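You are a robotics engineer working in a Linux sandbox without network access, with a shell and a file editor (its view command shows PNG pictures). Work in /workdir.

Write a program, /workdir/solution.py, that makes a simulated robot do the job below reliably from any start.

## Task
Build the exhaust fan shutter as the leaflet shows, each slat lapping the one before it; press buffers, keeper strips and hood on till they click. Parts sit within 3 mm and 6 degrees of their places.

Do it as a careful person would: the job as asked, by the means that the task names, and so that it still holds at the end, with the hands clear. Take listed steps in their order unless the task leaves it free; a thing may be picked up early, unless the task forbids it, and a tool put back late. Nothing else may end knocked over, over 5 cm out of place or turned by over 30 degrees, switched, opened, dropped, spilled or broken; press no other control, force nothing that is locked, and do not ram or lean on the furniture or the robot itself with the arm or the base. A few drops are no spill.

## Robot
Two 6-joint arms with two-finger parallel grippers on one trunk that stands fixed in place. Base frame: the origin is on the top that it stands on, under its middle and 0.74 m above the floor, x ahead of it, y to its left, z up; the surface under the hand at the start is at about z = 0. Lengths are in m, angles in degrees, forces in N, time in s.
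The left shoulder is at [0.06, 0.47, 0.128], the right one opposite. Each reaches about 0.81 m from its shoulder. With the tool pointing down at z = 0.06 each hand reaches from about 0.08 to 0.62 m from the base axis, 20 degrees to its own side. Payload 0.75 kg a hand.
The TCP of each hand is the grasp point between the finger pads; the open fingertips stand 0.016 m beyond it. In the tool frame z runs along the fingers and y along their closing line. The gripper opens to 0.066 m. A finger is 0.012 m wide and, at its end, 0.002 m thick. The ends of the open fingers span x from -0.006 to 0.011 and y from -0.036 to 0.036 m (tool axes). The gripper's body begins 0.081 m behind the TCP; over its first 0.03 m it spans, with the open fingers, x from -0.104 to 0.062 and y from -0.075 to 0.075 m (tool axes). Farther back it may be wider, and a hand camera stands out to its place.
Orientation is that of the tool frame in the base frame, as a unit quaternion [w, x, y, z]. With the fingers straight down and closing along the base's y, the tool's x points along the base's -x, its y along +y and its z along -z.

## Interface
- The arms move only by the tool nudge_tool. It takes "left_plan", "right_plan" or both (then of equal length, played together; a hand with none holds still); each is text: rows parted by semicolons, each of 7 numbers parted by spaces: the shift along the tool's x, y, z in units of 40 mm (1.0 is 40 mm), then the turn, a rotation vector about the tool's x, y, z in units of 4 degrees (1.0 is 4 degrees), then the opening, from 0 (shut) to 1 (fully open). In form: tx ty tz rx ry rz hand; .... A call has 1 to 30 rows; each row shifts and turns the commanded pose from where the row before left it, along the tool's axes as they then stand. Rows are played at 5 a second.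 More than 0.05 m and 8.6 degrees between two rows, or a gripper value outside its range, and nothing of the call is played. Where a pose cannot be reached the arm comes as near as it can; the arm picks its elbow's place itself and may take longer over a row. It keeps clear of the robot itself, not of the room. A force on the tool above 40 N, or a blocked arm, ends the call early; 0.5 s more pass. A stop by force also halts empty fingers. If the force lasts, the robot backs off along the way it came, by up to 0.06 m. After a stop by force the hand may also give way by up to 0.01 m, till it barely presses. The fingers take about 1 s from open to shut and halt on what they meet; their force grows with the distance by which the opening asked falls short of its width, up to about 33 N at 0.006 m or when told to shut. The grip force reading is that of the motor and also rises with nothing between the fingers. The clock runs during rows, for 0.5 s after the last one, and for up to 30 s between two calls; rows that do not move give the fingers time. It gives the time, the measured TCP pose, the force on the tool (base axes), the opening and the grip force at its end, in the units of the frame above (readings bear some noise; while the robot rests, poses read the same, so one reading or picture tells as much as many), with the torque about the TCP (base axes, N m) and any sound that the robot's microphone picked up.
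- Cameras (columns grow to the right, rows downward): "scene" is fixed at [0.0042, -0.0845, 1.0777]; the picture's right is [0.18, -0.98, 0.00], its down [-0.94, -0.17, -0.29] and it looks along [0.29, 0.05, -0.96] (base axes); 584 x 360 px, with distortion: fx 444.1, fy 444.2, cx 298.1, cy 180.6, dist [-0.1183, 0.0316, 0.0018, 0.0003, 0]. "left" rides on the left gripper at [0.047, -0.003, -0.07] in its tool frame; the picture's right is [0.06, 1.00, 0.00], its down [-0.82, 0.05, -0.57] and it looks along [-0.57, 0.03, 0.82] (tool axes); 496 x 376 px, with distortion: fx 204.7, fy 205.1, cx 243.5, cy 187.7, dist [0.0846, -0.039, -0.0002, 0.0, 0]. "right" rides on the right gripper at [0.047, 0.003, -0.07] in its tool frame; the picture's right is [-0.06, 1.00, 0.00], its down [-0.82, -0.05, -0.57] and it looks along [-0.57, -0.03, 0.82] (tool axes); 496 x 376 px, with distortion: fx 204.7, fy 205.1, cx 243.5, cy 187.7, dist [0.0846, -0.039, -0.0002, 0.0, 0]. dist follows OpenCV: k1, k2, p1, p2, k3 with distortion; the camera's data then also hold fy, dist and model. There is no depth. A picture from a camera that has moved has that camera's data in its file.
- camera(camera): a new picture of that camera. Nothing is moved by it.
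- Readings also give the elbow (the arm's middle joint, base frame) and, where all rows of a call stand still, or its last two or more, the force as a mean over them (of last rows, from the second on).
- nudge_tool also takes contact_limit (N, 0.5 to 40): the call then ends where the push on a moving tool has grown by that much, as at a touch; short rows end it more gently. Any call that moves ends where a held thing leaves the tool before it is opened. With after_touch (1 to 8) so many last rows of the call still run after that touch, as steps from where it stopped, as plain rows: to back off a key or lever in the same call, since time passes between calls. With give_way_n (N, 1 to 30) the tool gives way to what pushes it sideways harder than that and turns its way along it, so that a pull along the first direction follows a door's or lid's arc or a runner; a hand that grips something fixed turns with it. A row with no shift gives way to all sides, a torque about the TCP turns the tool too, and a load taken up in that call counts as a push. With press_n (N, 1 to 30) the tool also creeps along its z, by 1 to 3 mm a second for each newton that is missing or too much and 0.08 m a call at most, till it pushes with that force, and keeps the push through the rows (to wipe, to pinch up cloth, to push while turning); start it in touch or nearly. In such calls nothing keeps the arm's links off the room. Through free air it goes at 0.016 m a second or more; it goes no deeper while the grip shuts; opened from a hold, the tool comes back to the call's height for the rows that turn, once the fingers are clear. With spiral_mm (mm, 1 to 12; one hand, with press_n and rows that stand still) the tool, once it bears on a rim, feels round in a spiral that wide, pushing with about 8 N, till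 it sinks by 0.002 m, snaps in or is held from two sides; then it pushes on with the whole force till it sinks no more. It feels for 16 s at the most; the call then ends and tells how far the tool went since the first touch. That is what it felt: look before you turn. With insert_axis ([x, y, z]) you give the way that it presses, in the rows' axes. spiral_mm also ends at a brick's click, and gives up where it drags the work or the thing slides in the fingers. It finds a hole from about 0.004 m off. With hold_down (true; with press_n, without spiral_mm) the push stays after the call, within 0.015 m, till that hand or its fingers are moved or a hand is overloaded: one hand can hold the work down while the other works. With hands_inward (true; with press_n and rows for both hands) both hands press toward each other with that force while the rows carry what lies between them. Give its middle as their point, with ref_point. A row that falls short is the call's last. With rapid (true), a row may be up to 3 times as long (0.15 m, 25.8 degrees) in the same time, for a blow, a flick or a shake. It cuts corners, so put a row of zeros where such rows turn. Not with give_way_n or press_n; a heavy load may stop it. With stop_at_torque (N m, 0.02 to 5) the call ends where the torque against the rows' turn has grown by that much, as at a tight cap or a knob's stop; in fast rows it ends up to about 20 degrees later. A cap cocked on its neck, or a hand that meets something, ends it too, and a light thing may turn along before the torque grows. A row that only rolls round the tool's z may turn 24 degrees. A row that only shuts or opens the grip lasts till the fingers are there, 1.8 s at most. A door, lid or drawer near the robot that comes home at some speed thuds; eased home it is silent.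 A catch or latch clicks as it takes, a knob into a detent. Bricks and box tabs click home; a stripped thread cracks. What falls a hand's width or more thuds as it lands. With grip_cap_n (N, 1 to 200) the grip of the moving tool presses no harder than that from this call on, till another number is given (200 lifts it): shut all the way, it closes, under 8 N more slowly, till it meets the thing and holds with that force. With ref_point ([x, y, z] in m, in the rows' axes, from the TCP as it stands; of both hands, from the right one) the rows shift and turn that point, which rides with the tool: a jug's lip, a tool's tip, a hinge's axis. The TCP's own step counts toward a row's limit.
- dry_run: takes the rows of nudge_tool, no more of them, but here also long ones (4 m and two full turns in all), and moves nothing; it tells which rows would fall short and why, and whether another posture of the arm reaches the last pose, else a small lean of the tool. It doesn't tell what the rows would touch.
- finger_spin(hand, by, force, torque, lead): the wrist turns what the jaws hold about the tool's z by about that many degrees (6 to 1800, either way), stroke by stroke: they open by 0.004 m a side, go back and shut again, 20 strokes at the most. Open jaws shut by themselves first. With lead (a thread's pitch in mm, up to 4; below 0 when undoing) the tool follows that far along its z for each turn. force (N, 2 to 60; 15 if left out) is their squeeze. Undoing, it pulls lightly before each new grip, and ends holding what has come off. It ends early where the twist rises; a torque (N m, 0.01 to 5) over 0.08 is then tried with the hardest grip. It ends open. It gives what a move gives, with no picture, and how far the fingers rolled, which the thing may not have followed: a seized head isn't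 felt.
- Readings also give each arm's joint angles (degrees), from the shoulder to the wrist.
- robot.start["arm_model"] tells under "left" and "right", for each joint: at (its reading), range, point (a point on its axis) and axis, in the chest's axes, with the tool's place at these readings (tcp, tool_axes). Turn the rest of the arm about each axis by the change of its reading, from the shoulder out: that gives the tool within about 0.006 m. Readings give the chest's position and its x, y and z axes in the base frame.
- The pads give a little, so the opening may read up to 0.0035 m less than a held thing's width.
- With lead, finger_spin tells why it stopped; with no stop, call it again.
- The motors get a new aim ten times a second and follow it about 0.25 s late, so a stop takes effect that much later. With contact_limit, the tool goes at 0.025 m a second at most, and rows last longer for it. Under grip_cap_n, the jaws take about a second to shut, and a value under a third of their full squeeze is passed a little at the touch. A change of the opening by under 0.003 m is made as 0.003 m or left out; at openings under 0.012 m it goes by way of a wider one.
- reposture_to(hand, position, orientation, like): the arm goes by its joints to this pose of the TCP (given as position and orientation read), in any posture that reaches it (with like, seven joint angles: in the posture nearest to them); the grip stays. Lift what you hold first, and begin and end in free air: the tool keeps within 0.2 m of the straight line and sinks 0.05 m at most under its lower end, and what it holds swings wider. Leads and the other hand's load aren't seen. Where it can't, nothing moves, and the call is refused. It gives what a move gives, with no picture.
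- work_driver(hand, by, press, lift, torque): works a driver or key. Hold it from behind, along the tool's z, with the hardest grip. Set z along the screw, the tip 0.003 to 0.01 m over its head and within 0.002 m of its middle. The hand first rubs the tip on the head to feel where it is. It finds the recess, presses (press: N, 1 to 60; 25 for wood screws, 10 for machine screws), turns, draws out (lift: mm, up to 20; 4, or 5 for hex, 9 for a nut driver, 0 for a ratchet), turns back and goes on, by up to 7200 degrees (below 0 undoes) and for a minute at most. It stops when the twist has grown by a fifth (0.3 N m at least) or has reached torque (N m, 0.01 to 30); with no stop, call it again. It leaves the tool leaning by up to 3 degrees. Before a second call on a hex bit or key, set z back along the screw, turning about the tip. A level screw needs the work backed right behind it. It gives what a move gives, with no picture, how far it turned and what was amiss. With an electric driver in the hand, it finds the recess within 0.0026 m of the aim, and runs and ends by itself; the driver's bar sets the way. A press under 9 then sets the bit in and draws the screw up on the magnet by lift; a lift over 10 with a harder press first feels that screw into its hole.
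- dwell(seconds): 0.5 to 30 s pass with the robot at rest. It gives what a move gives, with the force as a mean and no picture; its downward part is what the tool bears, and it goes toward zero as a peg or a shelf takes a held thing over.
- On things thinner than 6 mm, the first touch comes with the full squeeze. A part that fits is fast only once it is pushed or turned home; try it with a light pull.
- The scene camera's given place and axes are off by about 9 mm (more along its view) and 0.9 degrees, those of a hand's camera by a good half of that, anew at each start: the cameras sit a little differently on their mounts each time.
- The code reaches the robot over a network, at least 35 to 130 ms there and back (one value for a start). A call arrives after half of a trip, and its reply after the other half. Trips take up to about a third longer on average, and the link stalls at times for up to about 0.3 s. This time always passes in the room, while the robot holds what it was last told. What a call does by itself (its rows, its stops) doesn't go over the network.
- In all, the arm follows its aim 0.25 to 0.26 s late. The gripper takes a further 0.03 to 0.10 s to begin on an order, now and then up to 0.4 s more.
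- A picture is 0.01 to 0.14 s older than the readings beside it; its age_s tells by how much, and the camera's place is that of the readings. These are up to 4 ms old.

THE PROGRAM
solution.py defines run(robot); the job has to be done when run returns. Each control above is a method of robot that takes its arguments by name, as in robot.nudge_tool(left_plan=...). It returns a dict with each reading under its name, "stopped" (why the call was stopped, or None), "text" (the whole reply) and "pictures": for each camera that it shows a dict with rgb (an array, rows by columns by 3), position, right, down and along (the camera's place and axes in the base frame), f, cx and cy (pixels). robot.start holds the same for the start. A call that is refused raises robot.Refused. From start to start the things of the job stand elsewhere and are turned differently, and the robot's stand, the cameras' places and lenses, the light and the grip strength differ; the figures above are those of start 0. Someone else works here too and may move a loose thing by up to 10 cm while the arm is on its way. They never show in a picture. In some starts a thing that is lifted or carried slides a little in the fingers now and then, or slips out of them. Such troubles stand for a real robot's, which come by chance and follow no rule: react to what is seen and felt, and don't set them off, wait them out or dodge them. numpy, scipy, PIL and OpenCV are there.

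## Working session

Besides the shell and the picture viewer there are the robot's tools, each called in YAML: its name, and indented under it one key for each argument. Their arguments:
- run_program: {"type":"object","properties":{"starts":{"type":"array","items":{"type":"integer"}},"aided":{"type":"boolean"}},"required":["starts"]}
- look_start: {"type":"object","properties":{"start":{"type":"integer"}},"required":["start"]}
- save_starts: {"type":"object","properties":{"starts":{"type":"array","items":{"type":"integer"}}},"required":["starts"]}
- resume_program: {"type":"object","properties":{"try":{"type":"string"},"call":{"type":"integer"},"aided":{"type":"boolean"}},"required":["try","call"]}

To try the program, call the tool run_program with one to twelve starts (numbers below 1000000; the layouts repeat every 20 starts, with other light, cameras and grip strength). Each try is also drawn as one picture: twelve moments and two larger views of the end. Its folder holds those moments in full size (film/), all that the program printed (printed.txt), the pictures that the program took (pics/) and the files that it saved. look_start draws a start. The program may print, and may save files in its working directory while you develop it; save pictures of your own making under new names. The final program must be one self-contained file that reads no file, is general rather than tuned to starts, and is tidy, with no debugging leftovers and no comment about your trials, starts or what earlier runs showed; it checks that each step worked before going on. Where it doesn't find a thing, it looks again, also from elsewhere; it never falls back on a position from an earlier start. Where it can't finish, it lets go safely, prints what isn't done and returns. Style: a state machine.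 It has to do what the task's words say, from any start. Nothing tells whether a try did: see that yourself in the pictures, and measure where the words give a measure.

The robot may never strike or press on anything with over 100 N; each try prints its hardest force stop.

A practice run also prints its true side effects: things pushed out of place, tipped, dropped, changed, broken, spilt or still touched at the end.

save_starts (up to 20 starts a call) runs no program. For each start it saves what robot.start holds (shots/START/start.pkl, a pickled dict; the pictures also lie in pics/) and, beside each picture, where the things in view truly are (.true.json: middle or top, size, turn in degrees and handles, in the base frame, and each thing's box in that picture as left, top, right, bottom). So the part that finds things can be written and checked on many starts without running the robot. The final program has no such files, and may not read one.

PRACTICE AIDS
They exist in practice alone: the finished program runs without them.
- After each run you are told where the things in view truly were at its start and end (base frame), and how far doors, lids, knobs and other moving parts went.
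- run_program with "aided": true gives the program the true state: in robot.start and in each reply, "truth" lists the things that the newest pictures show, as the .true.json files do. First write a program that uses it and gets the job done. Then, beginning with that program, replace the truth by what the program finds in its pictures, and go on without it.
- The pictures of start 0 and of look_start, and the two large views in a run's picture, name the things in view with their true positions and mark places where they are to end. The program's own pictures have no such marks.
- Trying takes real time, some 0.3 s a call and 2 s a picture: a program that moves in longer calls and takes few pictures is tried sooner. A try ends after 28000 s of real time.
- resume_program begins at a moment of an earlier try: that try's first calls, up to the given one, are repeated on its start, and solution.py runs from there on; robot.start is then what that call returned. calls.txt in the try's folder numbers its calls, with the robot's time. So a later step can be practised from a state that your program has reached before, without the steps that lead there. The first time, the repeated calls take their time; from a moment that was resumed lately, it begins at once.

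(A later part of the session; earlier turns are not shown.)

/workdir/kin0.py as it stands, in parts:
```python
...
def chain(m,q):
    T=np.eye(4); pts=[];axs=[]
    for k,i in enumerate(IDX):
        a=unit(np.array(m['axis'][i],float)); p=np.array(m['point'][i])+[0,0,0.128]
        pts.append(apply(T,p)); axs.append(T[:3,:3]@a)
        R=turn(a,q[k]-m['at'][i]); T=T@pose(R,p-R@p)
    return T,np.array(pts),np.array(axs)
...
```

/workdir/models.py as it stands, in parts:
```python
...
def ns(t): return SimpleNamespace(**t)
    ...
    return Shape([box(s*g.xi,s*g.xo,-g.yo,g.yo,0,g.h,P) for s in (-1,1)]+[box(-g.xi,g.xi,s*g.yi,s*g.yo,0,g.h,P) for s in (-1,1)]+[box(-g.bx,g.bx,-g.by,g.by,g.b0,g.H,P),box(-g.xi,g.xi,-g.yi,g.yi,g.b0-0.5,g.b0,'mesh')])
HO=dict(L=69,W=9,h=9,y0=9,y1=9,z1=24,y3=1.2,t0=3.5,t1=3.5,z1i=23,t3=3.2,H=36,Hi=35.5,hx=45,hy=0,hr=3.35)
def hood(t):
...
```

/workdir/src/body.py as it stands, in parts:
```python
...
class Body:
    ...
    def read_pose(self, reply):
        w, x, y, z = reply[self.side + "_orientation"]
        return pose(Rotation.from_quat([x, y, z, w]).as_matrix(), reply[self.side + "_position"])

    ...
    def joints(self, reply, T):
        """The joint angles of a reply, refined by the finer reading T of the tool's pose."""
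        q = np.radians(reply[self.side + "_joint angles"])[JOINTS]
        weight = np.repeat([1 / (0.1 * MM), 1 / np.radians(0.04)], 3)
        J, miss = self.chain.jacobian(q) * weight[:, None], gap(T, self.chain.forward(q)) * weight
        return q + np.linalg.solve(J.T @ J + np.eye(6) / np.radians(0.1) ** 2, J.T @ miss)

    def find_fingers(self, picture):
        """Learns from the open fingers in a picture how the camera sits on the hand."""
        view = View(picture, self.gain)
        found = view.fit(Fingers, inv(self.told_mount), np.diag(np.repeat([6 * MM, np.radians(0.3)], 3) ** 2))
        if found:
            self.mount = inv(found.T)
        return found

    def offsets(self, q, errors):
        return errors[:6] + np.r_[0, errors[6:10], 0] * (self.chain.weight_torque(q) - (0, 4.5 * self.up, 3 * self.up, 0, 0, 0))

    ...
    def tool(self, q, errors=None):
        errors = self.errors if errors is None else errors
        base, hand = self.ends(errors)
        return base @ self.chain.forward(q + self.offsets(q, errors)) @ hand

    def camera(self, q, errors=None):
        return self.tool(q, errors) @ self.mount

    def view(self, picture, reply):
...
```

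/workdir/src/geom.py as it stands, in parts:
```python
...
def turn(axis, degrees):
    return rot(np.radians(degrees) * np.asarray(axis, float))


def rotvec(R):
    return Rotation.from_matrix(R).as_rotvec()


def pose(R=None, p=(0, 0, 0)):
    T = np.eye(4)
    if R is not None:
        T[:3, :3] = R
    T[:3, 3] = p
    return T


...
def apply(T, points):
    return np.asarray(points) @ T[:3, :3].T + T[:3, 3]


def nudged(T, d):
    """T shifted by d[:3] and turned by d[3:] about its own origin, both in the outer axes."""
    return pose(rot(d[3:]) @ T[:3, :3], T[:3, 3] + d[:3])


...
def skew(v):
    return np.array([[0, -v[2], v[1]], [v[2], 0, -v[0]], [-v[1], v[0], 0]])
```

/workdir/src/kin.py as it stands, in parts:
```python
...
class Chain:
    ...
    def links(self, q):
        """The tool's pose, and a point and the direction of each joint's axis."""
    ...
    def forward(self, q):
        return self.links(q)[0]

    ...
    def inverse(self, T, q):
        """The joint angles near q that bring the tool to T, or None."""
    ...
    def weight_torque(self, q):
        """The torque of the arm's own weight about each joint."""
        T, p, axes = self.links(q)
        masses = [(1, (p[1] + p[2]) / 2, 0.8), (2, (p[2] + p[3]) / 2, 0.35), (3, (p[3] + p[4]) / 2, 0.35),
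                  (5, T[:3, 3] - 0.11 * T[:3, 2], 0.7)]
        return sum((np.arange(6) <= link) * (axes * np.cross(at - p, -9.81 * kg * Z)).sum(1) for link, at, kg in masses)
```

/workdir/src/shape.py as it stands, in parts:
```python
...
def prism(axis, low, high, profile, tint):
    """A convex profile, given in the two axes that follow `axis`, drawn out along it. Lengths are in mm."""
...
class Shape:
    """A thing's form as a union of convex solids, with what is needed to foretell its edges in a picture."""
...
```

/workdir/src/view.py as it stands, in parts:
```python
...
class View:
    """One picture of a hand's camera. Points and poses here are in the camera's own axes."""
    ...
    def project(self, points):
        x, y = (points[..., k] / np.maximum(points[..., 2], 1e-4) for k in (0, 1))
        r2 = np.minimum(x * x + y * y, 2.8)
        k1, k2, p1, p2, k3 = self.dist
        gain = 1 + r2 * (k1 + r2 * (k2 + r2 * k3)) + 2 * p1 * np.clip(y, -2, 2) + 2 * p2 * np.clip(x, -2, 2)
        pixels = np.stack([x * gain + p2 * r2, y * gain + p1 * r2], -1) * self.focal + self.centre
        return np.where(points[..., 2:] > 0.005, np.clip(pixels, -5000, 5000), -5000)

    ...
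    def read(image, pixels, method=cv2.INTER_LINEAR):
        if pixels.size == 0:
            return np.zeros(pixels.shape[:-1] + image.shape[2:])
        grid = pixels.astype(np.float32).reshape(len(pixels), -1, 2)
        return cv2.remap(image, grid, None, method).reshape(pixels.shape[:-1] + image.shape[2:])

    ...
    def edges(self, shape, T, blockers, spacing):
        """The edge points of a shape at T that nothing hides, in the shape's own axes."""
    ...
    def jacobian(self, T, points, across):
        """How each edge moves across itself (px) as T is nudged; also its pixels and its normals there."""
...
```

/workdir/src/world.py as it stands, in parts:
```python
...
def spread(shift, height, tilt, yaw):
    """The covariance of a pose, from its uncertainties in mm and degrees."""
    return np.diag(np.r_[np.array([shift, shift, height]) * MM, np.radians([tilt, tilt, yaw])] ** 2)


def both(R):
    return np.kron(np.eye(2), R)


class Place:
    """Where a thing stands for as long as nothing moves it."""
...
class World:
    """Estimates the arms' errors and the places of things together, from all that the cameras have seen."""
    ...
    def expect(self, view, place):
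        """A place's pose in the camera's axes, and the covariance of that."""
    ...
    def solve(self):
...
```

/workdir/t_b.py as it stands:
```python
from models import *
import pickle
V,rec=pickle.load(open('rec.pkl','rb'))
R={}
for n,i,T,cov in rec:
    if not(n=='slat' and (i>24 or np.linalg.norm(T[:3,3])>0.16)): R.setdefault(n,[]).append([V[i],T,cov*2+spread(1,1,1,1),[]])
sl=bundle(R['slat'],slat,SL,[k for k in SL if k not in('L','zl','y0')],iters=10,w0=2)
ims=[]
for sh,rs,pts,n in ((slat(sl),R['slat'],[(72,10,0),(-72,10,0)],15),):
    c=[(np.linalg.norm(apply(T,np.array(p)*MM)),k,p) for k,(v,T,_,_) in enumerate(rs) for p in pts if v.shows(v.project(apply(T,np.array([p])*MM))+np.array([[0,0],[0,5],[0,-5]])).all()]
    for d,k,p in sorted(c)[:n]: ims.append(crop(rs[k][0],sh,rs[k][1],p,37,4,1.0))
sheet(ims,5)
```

View /workdir/v/m.png

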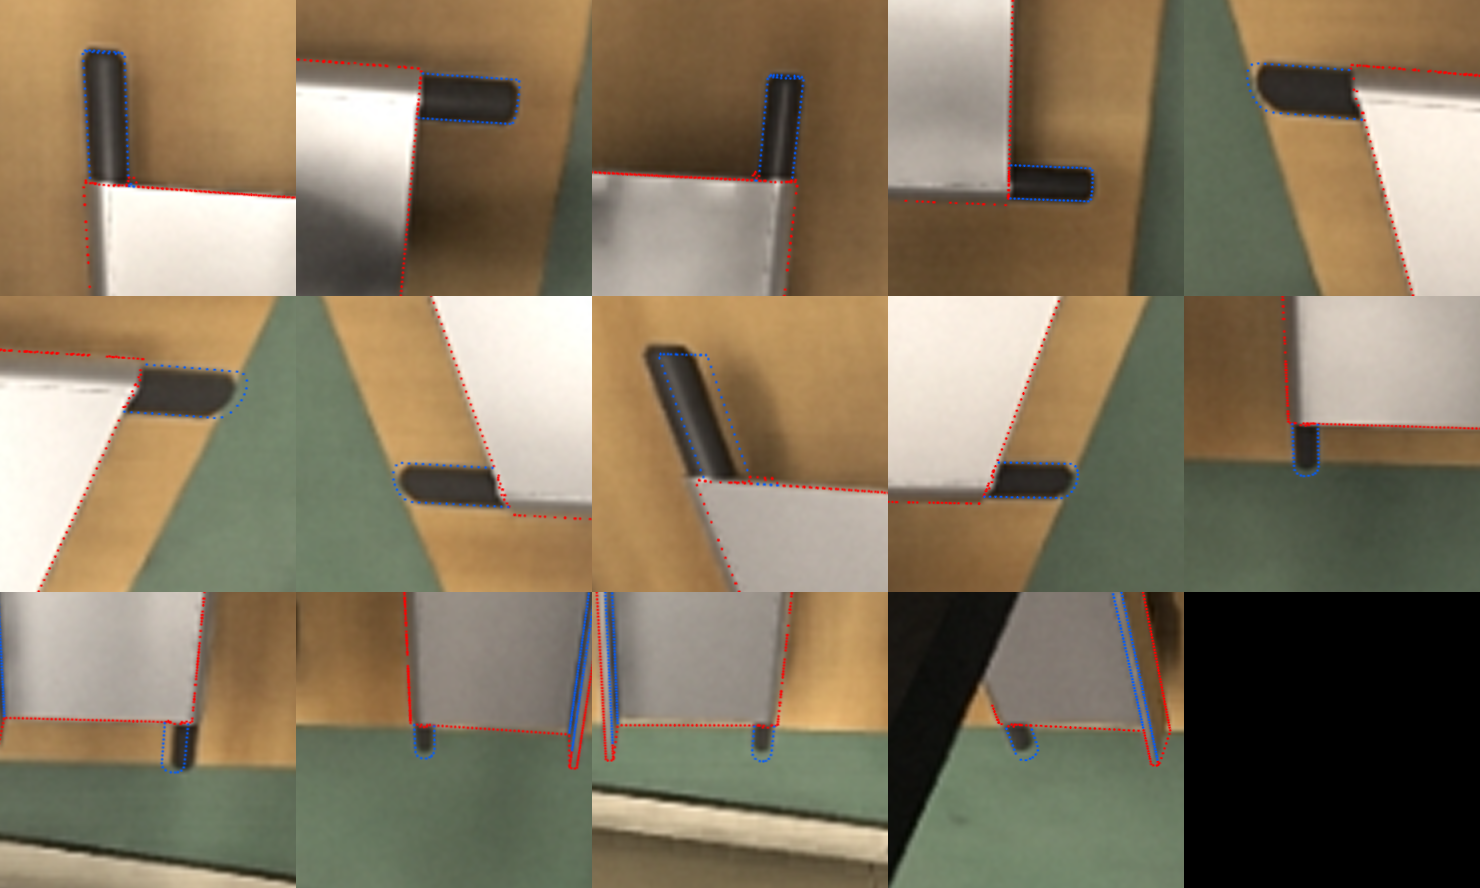

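```bash
cd /workdir; python3 - <<'E'
s=open('models.py').read()
a=s.index("SL=dict"); b=s.index("SC=dict")
s=s[:a]+'''SL=dict(L=68.3,Lp=80.3,y0=-18.5,y1=-17,y2=15.7,yp=15.7,t=1.5,z1=-1.5,zl=7,zp=-4.3,rr=2.8,rp=2.2)
def slat(t):
    g=ns(t); P='pale'
    return Shape([box(-g.L,g.L,g.y0,g.y2,g.z1-g.t,g.z1,P),box(-g.L,g.L,g.y0,g.y1,g.z1,g.zl,P),rod(0,-g.L,g.L,g.yp,g.zp,g.rr,P),rod(0,g.L,g.Lp,g.yp,g.zp,g.rp,'black'),rod(0,-g.Lp,-g.L,g.yp,g.zp,g.rp,'black')],3.)
'''+s[b:]
s=s.replace("HO=dict(L=69,W=9,h=9,y0=9,y1=9,z1=24,y3=1.2,t0=3.5,t1=3.5,z1i=23,t3=3.2,H=36,Hi=35.5,hx=45,hy=0,hr=3.35)","HO=dict(L=69,W=9,h=9.7,y0=9,y1=8.8,z1=22.6,y3=1.25,t0=3.2,t1=3.2,z1i=22.5,t3=3.2,H=36,Hi=36,hx=45,hy=0,hr=3.35)")
open('models.py','w').write(s)
E
python3 t_world.py | sed -n '13,25p;66,69p'; python3 t_b.py
```

```text
12 slat!! n146 m0.87 r0.76 c0.58 s2.1 | slat n253 m0.95 r0.91 c0.97 s1.2 | slat!! n150 m0.87 r0.82 c0.72 s1.2 0.3
13 slat n303 m0.90 r0.80 c0.93 s0.7 | slat n217 m0.84 r0.78 c0.77 s1.3 | slat!! n15 m0.78 r0.46 c1.00 s1.9 0.3
14 fram n293 m0.88 r0.62 c0.90 s0.4 | slat!! n88 m0.85 r0.71 c0.90 s1.4 | slat n189 m0.87 r0.78 c0.89 s1.0 | slat!! n136 m0.77 r0.65 c0.75 s1.1 0.6
15 slat n402 m0.93 r0.89 c0.97 s0.6 | slat n183 m0.89 r0.82 c0.75 s0.9 0.3
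16 slat n216 m0.97 r0.93 c1.00 s1.1 | slat!! n98 m0.91 r0.83 c0.80 s0.8 | slat!! n147 m0.87 r0.67 c0.79 s1.2 0.3
17 slat n190 m0.94 r0.87 c0.92 s1.3 | slat n274 m0.89 r0.82 c0.83 s1.2 | slat n185 m0.87 r0.81 c0.70 s1.4 0.3
18 slat!! n138 m0.95 r0.92 c0.81 s1.8 | slat n268 m0.92 r0.80 c1.00 s1.6 | slat!! n178 m0.90 r0.82 c0.75 s1.5 0.2
19 slat!! n23 m0.81 r0.68 c1.00 s4.4 | slat!! n155 m0.92 r0.86 c0.96 s1.4 | slat n291 m0.92 r0.79 c0.93 s1.2 0.3
20 slat!! n120 m0.86 r0.77 c0.90 s1.6 | slat n190 m0.88 r0.84 c0.95 s0.8 | slat!! n131 m0.78 r0.64 c0.81 s0.9 0.2
21 fram n50 m0.95 r0.92 c0.79 s0.6 | slat n209 m0.98 r0.98 c0.94 s1.5 | slat n395 m0.79 r0.65 c0.83 s1.0 0.5
22 fram n199 m0.94 r0.87 c0.99 s1.1 | slat!! n145 m0.95 r0.87 c0.89 s1.3 | slat!! n135 m0.98 r0.97 c0.99 s1.2 | slat n273 m0.93 r0.84 c0.81 s1.9 0.5
23 slat!! n175 m0.94 r0.91 c0.85 s1.2 | slat n221 m0.93 r0.86 c0.81 s1.5 | slat n218 m0.92 r0.79 c0.82 s1.2 0.3
24 slat n233 m0.93 r0.89 c0.99 s0.9 | slat n205 m0.85 r0.74 c0.85 s1.0 0.2
frame [-0.45  0.1   0.46 -0.07  0.03  0.2 ]
slat [ 0.02  0.4  -1.12  0.28  0.51  0.4 ]
slat [-0.01  0.52 -0.2   0.13  0.72  0.4 ]
slat [-0.47 -0.03 -0.37 -0.22  0.83  0.44]
rms 0.24 inl 0.82 Lp=80.00(0.13) y1=-16.97(0.04) y2=15.52(0.24) yp=15.05(0.10) t=1.50(0.33) z1=-1.12(0.16) zp=-4.57(0.26) rr=2.83(0.07) rp=2.20(0.06)
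```

View /workdir/v/m.png

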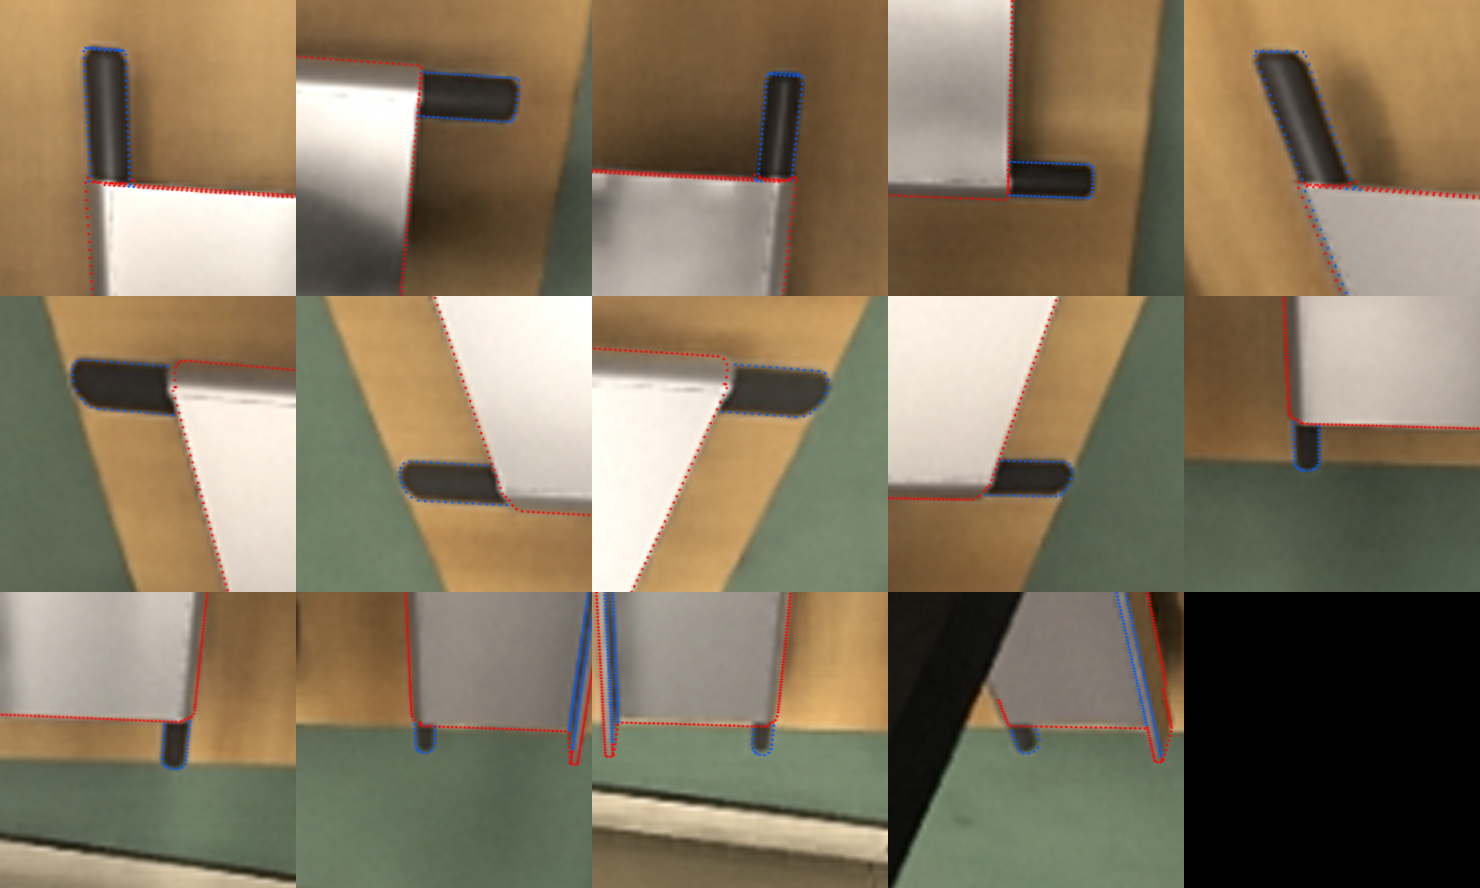

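```bash
cd /workdir; cat > src/parts.py <<'E'
from src.world import *

# The parts, in mm. Each has x along its length and z up; the frame has y from the sill to the head.
POCKETS = -46 + 28.05 * np.arange(5)


def frame_solids():
    solids = [box(-70.1, 70.1, -96, -70.3, 0, 17.8, "pale"), box(-70.1, 70.1, 74.2, 96, 0, 33, "pale")]
    for s in (-1, 1):
        solids += [box(82.3 * s, 90.1 * s, -96, 96, 0, 33, "pale"), box(90.1 * s, 106.1 * s, -96, 96, 0, 2.2, "pale"),
                   box(70.1 * s, 82.3 * s, -96, 96, 0, 24.6, "pale"), box(63.3 * s, 70.1 * s, -70.3, 74.2, 0, 2.7, "pale")]
        starts = [[(-96, 33), (-96, 24.6)]] + [[(y + 4.9, 33), (y + 3, 28.6), (y + 3, 24.6)] for y in POCKETS]
        ends = [[(y - 3, 24.6), (y - 3, 28.6), (y - 4.9, 33)] for y in POCKETS] + [[(96, 24.6), (96, 33)]]
        solids += [prism(0, 70.1 * s, 82.3 * s, a + b, "pale") for a, b in zip(starts, ends)]
        solids += [rod(2, 33, 42.7, x * s, y, 2.75, "pale") for x, y in ((81, -80.1), (81, 80.1), (45, 86.2))]
        solids += [rod(2, 17.8, 25.5, 40 * s, -79.4, 2, "pale")] + [rod(2, 2.2, 2.3, 98.2 * s, y, 2.7, "black") for y in (-80, 80)]
    return solids


FRAME = Shape(frame_solids())
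SCREEN = Shape([box(61.2 * s, 68.7 * s, -70.5, 70.5, 0, 3, "green") for s in (-1, 1)]
               + [box(-61.2, 61.2, 62.7 * s, 70.5 * s, 0, 3, "green") for s in (-1, 1)]
               + [box(-61, 61, -5.85, 5.85, 2, 16, "green"), box(-61.2, 61.2, -62.7, 62.7, 1.5, 2, "mesh")])
BUFFER = Shape([rod(2, 0, 12, 0, 0, 6, "red", 16)], 1.5)
SLAT = Shape([box(-68.6, 68.6, -18.3, 15.8, -2.6, -1.1, "pale"), box(-68.6, 68.6, -18.3, -16.8, -1.1, 7.1, "pale"),
              rod(0, -68.6, 68.6, 15.4, -4.4, 2.85, "pale")] + [rod(0, 68.6 * s, 80.5 * s, 15.4, -4.4, 2.2, "black") for s in (-1, 1)], 3.0)
KEEPER = Shape([box(-88, 88, -9, 9, 0, 12, "dark")] + [rod(2, 12, 12.1, 80.1 * s, 0, 3.4, "black") for s in (-1, 1)], 3.0)
HOOD = Shape([box(-69, 69, -9, 9, 0, 9.7, "pale"), box(-69, 69, 5.7, 8.9, 9.7, 22.6, "pale"),
              prism(0, -69, 69, [(8.9, 22.6), (1.25, 36), (-1.95, 36), (5.7, 22.6)], "pale")]
             + [rod(2, 9.7, 9.8, 45 * s, 0, 3.35, "black") for s in (-1, 1)], 3.0)
E
cat > src/hand.py <<'E'
from src.parts import *
import itertools

# The joints stick until their command leads them by this much; the shoulder's share grows with its load.
DEAD_BAND = np.radians([0.14, 0.135, 0.42, 0.18, 0.22, 0.15])
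JOINT_NOISE = np.radians([0.06, 0.1, 0.12, 0.1, 0.12, 0.12])


class Trouble(Exception):
    """A step did not go as it should."""


class Hand(Body):
    """One arm: moves its fingers to true poses, in spite of the friction in its joints."""

    def __init__(self, robot, side):
        super().__init__(robot.start, side)
        self.robot, self.reply = robot, robot.start
        self.q = self.joints(self.reply, self.read_pose(self.reply))
        self.command, self.band = self.q.copy(), DEAD_BAND.copy()
        self.opening = FULL_OPENING
        self.clicks = 0

    @property
    def T(self):
        return self.tool(self.q)

    @property
    def width(self):
        return self.reply[self.side + "_gripper_width"]

    def look(self):
        return self.view(self.robot.camera(camera=self.side)["pictures"][self.side], self.reply)

    def joints_for(self, T, near=None):
        """The readings at which the fingers are truly at T, or None if that is not well within reach."""
        base, hand = self.ends(self.errors)
        goal = inv(base) @ T @ inv(hand)
        shoulder = self.chain.points[1]
        wrist = goal[:3, 3] - 0.2 * goal[:3, 2] - shoulder
        if np.linalg.norm(wrist) > 0.594 or np.linalg.norm(wrist[:2]) < 0.1:
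            return None
        q = near
        if near is None:
            q, home = self.chain.zero.copy(), self.chain.points[4] - shoulder
            q[0] += (np.arctan2(wrist[1], wrist[0]) - np.arctan2(home[1], home[0])) * self.chain.axes[0, 2]
            now, _, axes = self.chain.links(q)
            q[5] += rotvec(goal[:3, :3] @ now[:3, :3].T) @ axes[5]
        q = self.chain.inverse(goal, q)
        if q is None:
            return None
        q = q - self.offsets(q, self.errors)
        if near is None:
            q[5] = (q[5] + np.pi) % (2 * np.pi) - np.pi
        low, high = self.chain.range.T
        return q if np.all((q > low + 0.04) & (q < high - 0.04)) else None

    def path(self, q, T, step):
        """Joint angles along the straight way from q to T, eased at both ends; or None."""
        end = self.joints_for(T)
        if end is None:
            return None
        start = self.tool(q)
        count = max(np.linalg.norm(T[:3, 3] - start[:3, 3]) / step, np.abs(end - q).max() / np.radians(9) * min(2, 0.035 / step))
        count = int(count * 1.15) + 2
        pace = np.minimum(np.minimum(np.arange(count) + 1, count - np.arange(count)), 3)
        way, near = [], q
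        for share in np.cumsum(pace) / pace.sum():
            blend = q + (end - q) * share
            near = self.joints_for(pose(self.tool(blend)[:3, :3], start[:3, 3] + (T[:3, 3] - start[:3, 3]) * share), near)
            way.append(blend if near is None else near)
            near = way[-1]
        return way

    def bands(self, q):
        load = abs(self.chain.weight_torque(q)[1])
        return self.band * (1, max(load, 2), 1, 1, 1, 1)

    def play(self, commands, **options):
        """Sends joint commands as rows. Returns whether the rows ran to their end."""
        rows, aim = [], self.chain.forward(self.command)
        for command in commands:
            goal = self.chain.forward(command)
            whole = gap(goal, aim)
            count = int(max(np.linalg.norm(whole[:3]) / 0.048, np.linalg.norm(whole[3:]) / np.radians(8.4))) + 1
            for _ in range(count):
                local = both(aim[:3, :3].T) @ whole / count
                rows.append(np.r_[local[:3] / 0.04, np.degrees(local[3:]) / 4, self.opening / FULL_OPENING])
                aim = nudged(aim, whole / count)
        self.command = commands[-1]
        for first in range(0, len(rows), 30):
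            plan = "; ".join(" ".join(f"{value:.6f}" for value in row) for row in rows[first:first + 30])
            self.reply = self.robot.nudge_tool(**{self.side + "_plan": plan}, **options)
            self.q = self.joints(self.reply, self.read_pose(self.reply))
            self.clicks += self.reply["text"].count("click")
            if self.reply["stopped"] or "out of reach" in self.reply["text"]:
                self.command = self.q.copy()
                return False
        return True

    def follow(self, way, free=True, **options):
        """Leads the joints along a way. In free air, what they then lag by corrects the model of their friction."""
        commands, command, reached, sense = [], self.command, self.q, np.zeros(6)
        before, slack = self.q, self.command - self.q
        for q in way:
            moves = np.abs(q - reached) > np.radians(0.04)
            sense = np.where(moves, np.sign(q - reached), sense)
            turning = np.where(moves & (sense != np.sign(q - before)), 1, 0)
            command, reached = np.where(moves, q + sense * self.bands(q), command), np.where(moves, q, reached)
            commands.append(command)
        done = self.play(commands, **options)
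        if done and free:
            short = (reached - self.q) * sense
            stuck = (sense != 0) & (np.abs(self.q - before) < np.radians(0.04))
            self.command = self.command - sense * np.where(stuck, short + np.radians(0.03), 0.7 * short)
            reverse = (slack * sense < -0.5 * self.bands(self.q)) & (np.abs(way[-1] - before).max() < np.radians(4))
            self.band = np.clip(self.band * (1 + 0.15 * reverse * short / self.bands(self.q)), 0.6 * DEAD_BAND, 1.5 * DEAD_BAND)
        return done

    def move(self, *poses, step=0.035, **options):
        way = []
        for T in poses:
            leg = self.path(way[-1] if way else self.q, T, step)
            if leg is None:
                raise Trouble("a pose is out of reach")
            way += leg
        return self.follow(way, **options)

    def settle(self, T, points, tolerance, tries=8):
        """Creeps to T until some points of the tool are within (level, upright) mm of where T puts them."""
        scale = np.tile(1 / (np.array(tolerance)[[0, 0, 1]] * MM), len(points))
        for _ in range(tries):
            now = self.T
            miss = (apply(T, points) - apply(now, points)).ravel() * scale
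            lean = gap(T, now)[3:] / np.radians(1.5)
            if np.abs(miss).max() < 1 and np.abs(lean).max() < 1:
                return True
            J = self.chain.jacobian(self.q)
            J = np.vstack([np.vstack([J[:3] - skew(p) @ J[3:] for p in points @ now[:3, :3].T]) * scale[:, None], J[3:] / np.radians(1.5)])
            miss, best = np.r_[miss, lean], None
            lead = (self.command - self.q) / self.bands(self.q)
            for chosen in itertools.product((0, 1), repeat=6):
                chosen = np.array(chosen, bool)
                step = np.linalg.solve((J * chosen).T @ (J * chosen) + np.eye(6) * 1e3, (J * chosen).T @ miss)
                noise = JOINT_NOISE * chosen * (1.5 - 0.5 * np.clip(lead * np.sign(step), -1, 1))
                cost = ((J @ step - miss) ** 2).sum() + 0.3 * ((J * noise) ** 2).sum()
                if np.abs(step).max() > np.radians(0.05) and (best is None or cost < best[0]):
                    best = cost, step
            if best is None or not self.follow([self.q + best[1]] * 2):
                break
        return False

    def grip(self, opening, **options):
        self.opening = float(np.clip(opening, 0, FULL_OPENING))
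        self.play([self.command] * 3, **options)
E
cat > dev.py <<'E'
import pickle,sys,time
sys.path.insert(0,'/workdir')
from src.hand import *
U=np.r_[[1e3]*3,[57.3]*3]
np.set_printoptions(linewidth=200,suppress=True,precision=1)
class Rec:
    def __init__(s,robot): s.r=robot; s.start=robot.start; s.Refused=robot.Refused; s.log=[('start',{},robot.start)]
    def __getattr__(s,n):
        def f(**k):
            out=getattr(s.r,n)(**k); s.log.append((n,k,out)); return out
        return f
    def save(s): pickle.dump(s.log,open('log.pkl','wb'))
    def truth(s,name):
        for n,k,r in s.log[::-1]:
            t=[t for t in r.get('truth') or [] if t['name']==name]
            if t: return t
class Replay:
    class Refused(Exception): pass
    class End(BaseException): pass
    def __init__(s,run): s.log=pickle.load(open(run+'/log.pkl','rb')); s.start=s.log[0][2]; s.i=0
    def __getattr__(s,n):
        def f(**k):
            s.i+=1
            if s.i>=len(s.log) or s.log[s.i][0]!=n: raise Replay.End(s.i)
            return s.log[s.i][2]
        return f
E
cat > exp1.py <<'E'
from dev import *
def down(p,yaw): return pose(turn(Z,yaw)@DOWN,p)
def see(W,v,sh,pl,bl=(),name=''):
    T,cov=W.expect(v,pl); f=v.fit(sh,T,cov*2,bl)
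    ok=f is not None and f.match>0.6 and f.weakest>0.45
    if f: print('  see',name,'n%d m%.2f w%.2f c%.2f s%.1f'%(f.count,f.match,f.weakest,f.colour,f.strain),gap(f.T,T)*U,'' if ok else 'REJ')
    if ok: W.add(v,pl,f)
    return f if ok else None
def state(h,tag,T=None):
    r=h.reply; s=h.side
    print(tag,'t',r['t'],(gap(h.T,T)*U) if T is not None else h.T[:3,3]*1e3,'F',r[s+'_wrist_force'],'w',h.width,r[s+'_grasp_force'],r['stopped'] or '',[l for l in r['text'].split('\n') if l and not l.startswith(('left','right','t:','chest'))] or '')
def begin(robot):
    L,R=Hand(robot,'left'),Hand(robot,'right')
    for h in (L,R): h.find_fingers(robot.start['pictures'][h.side])
    return L,R,World([L,R])
def tpose(t,z): return pose(turn(Z,t['yaw']),(t['centre'][0],t['centre'][1],z))
def move_frame(robot,L,R,W):
    R.move(down((0.25,-0.3,0.16),0))
    fr=Place(tpose(robot.truth('shutter frame')[0],0),spread(8,.2,.05,4))
    c=fr.T[:3,3]
    for yaw,dz in ((0,0.15),(-90,0.13),(-160,0.15),(60,0.13)):
        T=down(c+(0,0,dz)+turn(Z,yaw)@(0.02,0,0),yaw)
        if L.joints_for(T) is None: T=down(c+(-0.05,0.05,dz),yaw)
        L.move(T); state(L,'view',T); see(W,L.look(),FRAME,fr,name='frame')
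    goal=pose(turn(Z,180),(0.225,0.04,0)); opts=[]
    for name,p,a in (('head',(0,85.1,27),0),('sideA',(80.1,-4,27),90),('sideB',(-80.1,-4,27),90)):
        for flip in (0,180):
            G=pose(turn(Z,a+flip)@DOWN,np.array(p)*MM)@pose(p=(-0.003,0,0))
            qs=[L.joints_for(pose(p=(0,0,z))@F@G) for F in (fr.T,goal) for z in (0,0.07)]
            if all(q is not None for q in qs): opts.append((abs(qs[0][5]-qs[2][5])+(name!='head')*2,name,G))
    _,name,G=min(opts,key=lambda o:o[0]); print(name)
    up=lambda T,z: pose(p=(0,0,z))@T
    L.opening=0.045
    L.move(up(fr.T@G,0.09),up(fr.T@G,0.04)); state(L,'hover',up(fr.T@G,0.04))
    fr=Place(fr.T,spread(8,.2,.05,4)); see(W,L.look(),FRAME,fr,name='frame')
    L.move(fr.T@G,step=0.012); state(L,'down',fr.T@G)
    n=len(robot.log); print(L.settle(fr.T@G,np.array([[0,0,TIP]]),(0.8,1)),len(robot.log)-n); state(L,'settled',fr.T@G)
    L.grip(0); state(L,'grip',fr.T@G)
    v=L.look(); f=see(W,v,FRAME,Place(fr.T,spread(2,.3,.2,1)),name='gripped'); H=f.T
    T0=L.T
    for z in (0.02,0.06):
        L.move(up(T0,z),step=0.01); state(L,'lift',up(T0,z))
        v=L.look(); f=v.fit(FRAME,H,spread(4,4,5,5)); print('  in hand',f.match,gap(L.camera(v.q)@f.T,L.camera(v.q)@H)*U,'world',gap(L.camera(v.q)@f.T,fr.T)*U); H=f.T
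    G=inv(L.mount@H)
    L.move(up(goal@G,0.06),step=0.02); state(L,'carried',up(goal@G,0.06))
    v=L.look(); f=v.fit(FRAME,H,spread(4,4,5,5)); print('  in hand',f.match,gap(L.camera(v.q)@f.T,L.camera(v.q)@H)*U); H=f.T; G=inv(L.mount@H)
    L.move(up(goal@G,0.008),step=0.012); L.settle(up(goal@G,0.008),np.array([[0,0,TIP]]),(1.5,2)); L.move(up(goal@G,-0.001),step=0.005,free=False); state(L,'set',goal@G)
    L.grip(0.04); L.move(up(L.T,0.06),step=0.015); L.opening=FULL_OPENING
    fr=Place(goal,spread(5,.2,.05,3))
    L.move(down((0.24,0.04,0.14),-30)); see(W,L.look(),FRAME,fr,name='frame'); print(gap(fr.T,goal)*U,robot.truth('shutter frame'))
    print('err',L.errors/ERROR_SPREAD,'band',L.band/DEAD_BAND)
    return fr
def job(robot):
    L,R,W=begin(robot); move_frame(robot,L,R,W)
    for dz in (0.0,):
        T=down((0.3,0.12,0.10),0); L.move(T)
        for k in range(8):
            T=nudged(T,np.r_[np.random.default_rng(k).uniform(-1,1,3)*0.004,0,0,0]); n=len(robot.log)
            ok=L.settle(T,np.array([[0.05,0,TIP],[-0.11,0,TIP]]),(0.5,1.0),tries=12); print(ok,len(robot.log)-n,gap(L.T,T)*U)
E
cat > solution.py <<'E'
import sys; sys.path.insert(0,'/workdir')
import exp1 as E
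def run(robot):
    r=E.Rec(robot)
    try: E.job(r)
    finally: r.save()
E
```

```text
(no output)
```

run_program:
  starts: [7]
  aided: true

```text
start 7: the program crashed; ended at 32 s after 18 calls; force stops 0; side effects: shutter frame is still touched; picture: runs/008_start7/film.png
truly, at the start (base frame, m): shutter frame middle [0.285, 0.072, 0.022], turned -101.0 degrees; shutter slat middle [0.198, 0.308, 0.024], turned -92.0 degrees; shutter slat middle [0.262, 0.306, 0.024], turned -92.0 degrees; shutter slat middle [0.326, 0.305, 0.024], turned -92.0 degrees; shutter slat middle [0.39, 0.303, 0.024], turned -92.0 degrees; shutter slat middle [0.454, 0.301, 0.024], turned -92.0 degrees; insect screen middle [0.365, -0.155, 0.024], turned -90.0 degrees; rubber buffer middle [0.263, -0.091, 0.015], turned -37.0 degrees; keeper strip middle [0.263, -0.416, 0.006], turned -58.0 degrees; keeper strip middle [0.254, -0.315, 0.015], turned -84.0 degrees; rain hood middle [0.475, -0.175, 0.027], turned -90.0 degrees; trim board middle [0.35, -0.205, 0.008], turned -90.0 degrees; brown plug middle [0.525, -0.218, 0.006], turned 0.0 degrees; slat board middle [0.326, 0.305, 0.011], turned -92.0 degrees; yellow plug middle [0.554, -0.218, 0.006], turned 0.0 degrees; brown lead middle [0.525, -0.345, 0.003]
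truly, at the end (base frame, m): shutter frame middle [0.284, 0.072, 0.022], turned -101.0 degrees; shutter slat middle [0.198, 0.308, 0.024], turned -92.0 degrees; shutter slat middle [0.262, 0.306, 0.024], turned -92.0 degrees; shutter slat middle [0.326, 0.305, 0.024], turned -92.0 degrees; shutter slat middle [0.39, 0.303, 0.024], turned -92.0 degrees; shutter slat middle [0.454, 0.301, 0.024], turned -92.0 degrees; insect screen middle [0.365, -0.155, 0.024], turned -90.0 degrees; rubber buffer middle [0.263, -0.091, 0.015], turned -37.0 degrees; rubber buffer middle [0.202, -0.253, 0.006], turned -99.0 degrees; keeper strip middle [0.263, -0.416, 0.006], turned -58.0 degrees; keeper strip middle [0.254, -0.315, 0.015], turned -84.0 degrees; rain hood middle [0.475, -0.175, 0.027], turned -90.0 degrees; trim board middle [0.35, -0.205, 0.008], turned -90.0 degrees; slat board middle [0.326, 0.305, 0.011], turned -92.0 degrees; leaflet middle [0.634, 0.102, 0.133], turned -92.0 degrees; brown plug middle [0.525, -0.218, 0.006], turned 0.0 degrees
view t 3.5 [-0.8  0.8 -3.3  0.2 -0.  -0. ] F [0.8, 0.1, 1.7] w 0.066 0.2  
  see frame n562 m0.91 w0.86 c0.99 s0.9 [-12.6  -6.9  -8.7   1.7  -1.8  -2.8] 
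view t 7.1 [ 1.1 -2.1 -0.9  0.2 -0.   0.1] F [-2.5, 3.4, -0.3] w 0.066 0.1  
  see frame n444 m0.91 w0.77 c0.99 s0.3 [ 0.3  0.   0.2 -0.2  0.1  0.1] 
view t 11.2 [-1.1  1.6  0.8  0.3  0.2  0.1] F [0.9, -2.3, 0.3] w 0.066 0.1  
  see frame n595 m0.90 w0.80 c0.97 s0.4 [-0.2 -0.1 -0.2 -0.1 -0.   0.1] 
view t 17.9 [ 0.  -0.8  2.4 -0.5 -0.1 -0.1] F [1.2, -1.7, 0.5] w 0.066 0.0  
  see frame n485 m0.88 w0.68 c0.99 s0.9 [-0.1  0.3  0.2  0.2 -0.3 -0.1] 
head
hover t 24.1 [ 1.2  0.5 -3.   0.2  0.1 -0.1] F [0.2, -0.4, 1.2] w 0.045 0.0  
  see frame n221 m0.89 w0.78 c1.00 s0.3 [-0.   0.  -0.3  0.  -0.2  0. ] 
down t 26.1 [ 0.4  0.4 -1.   0.2 -0.   0. ] F [-0.4, -0.9, 1.7] w 0.045 0.1  
True 4
settled t 30.0 [-0.8  0.6  0.  -0.2 -0.2  0.2] F [2.1, -4.0, 0.0] w 0.045 0.1  
grip t 31.6 [-0.5  0.9  0.2 -0.1 -0.3  0.2] F [0.8, -2.3, 0.7] w 0.0217 32.7  
  see gripped n199 m0.78 w0.38 c0.99 s1.6 [-1.2  0.1 -1.1 -0.  -0.4 -0.4] REJ
Traceback (most recent call last):
  File "solution.py", line 5, in run
    try: E.job(r)
         ~~~~~^^^
  File "/workdir/exp1.py", line 54, in job
    L,R,W=begin(robot); move_frame(robot,L,R,W)
                        ~~~~~~~~~~^^^^^^^^^^^^^
  File "/workdir/exp1.py", line 39, in move_frame
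    v=L.look(); f=see(W,v,FRAME,Place(fr.T,spread(2,.3,.2,1)),name='gripped'); H=f.T
                                                                                 ^^^
AttributeError: 'NoneType' object has no attribute 'T'
```

```bash
cd /workdir; cat >> dev.py <<'E'
def draw(view,items,sc=2,gam=1):
    im=cv2.resize((255*(view.rgb/255.)**gam).astype(np.uint8),None,fx=sc,fy=sc,interpolation=cv2.INTER_CUBIC)
    for shape,T in items:
        P,a,rim=view.edges(shape,T,[o for o in items if o[1] is not T],max(0.7,5/sc))
        for (u,v),r in zip(view.project(apply(T,P)),rim):
            cv2.circle(im,(int(round(((u+.5)*sc-.5)*8)),int(round(((v+.5)*sc-.5)*8))),6,(255,0,0) if r else (0,90,255),-1,cv2.LINE_AA,3)
    return im
def sheet(ims,cols,path='/workdir/v/m.png'):
    ims=list(ims); H=max(i.shape[0] for i in ims);W=max(i.shape[1] for i in ims)
    ims=[cv2.copyMakeBorder(i,0,H-i.shape[0],0,W-i.shape[1],0) for i in ims]
    while len(ims)%cols: ims.append(ims[0]*0)
    cv2.imwrite(path,np.vstack([np.hstack(ims[i:i+cols]) for i in range(0,len(ims),cols)])[:,:,::-1])
FITS=[]
def spy():
    old=View.fit
    def fit(s,shape,T,cov,bl=()):
        f=old(s,shape,T,cov,bl); FITS.append((s,shape,T,cov,bl,f)); return f
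    View.fit=fit
def replay(job,run,quiet=True):
    import io,contextlib,traceback
    spy(); r=Replay(run); r2=Rec(r)
    with contextlib.redirect_stdout(io.StringIO() if quiet else sys.stdout):
        try: job(r2)
        except Replay.End as e: print('replay ended at',e,file=sys.stderr)
        except Exception: traceback.print_exc(limit=-1)
    return r2
E
python3 - <<'E'
from exp1 import *
replay(job,'runs/008_start7')
sheet([draw(v,[(sh,f.T)],1.5)[:400] for v,sh,T,c,b,f in FITS[-2:]],2)
E
```

```text
Traceback (most recent call last):
  File "/workdir/exp1.py", line 39, in move_frame
    v=L.look(); f=see(W,v,FRAME,Place(fr.T,spread(2,.3,.2,1)),name='gripped'); H=f.T
                                                                                 ^^^
AttributeError: 'NoneType' object has no attribute 'T'
```

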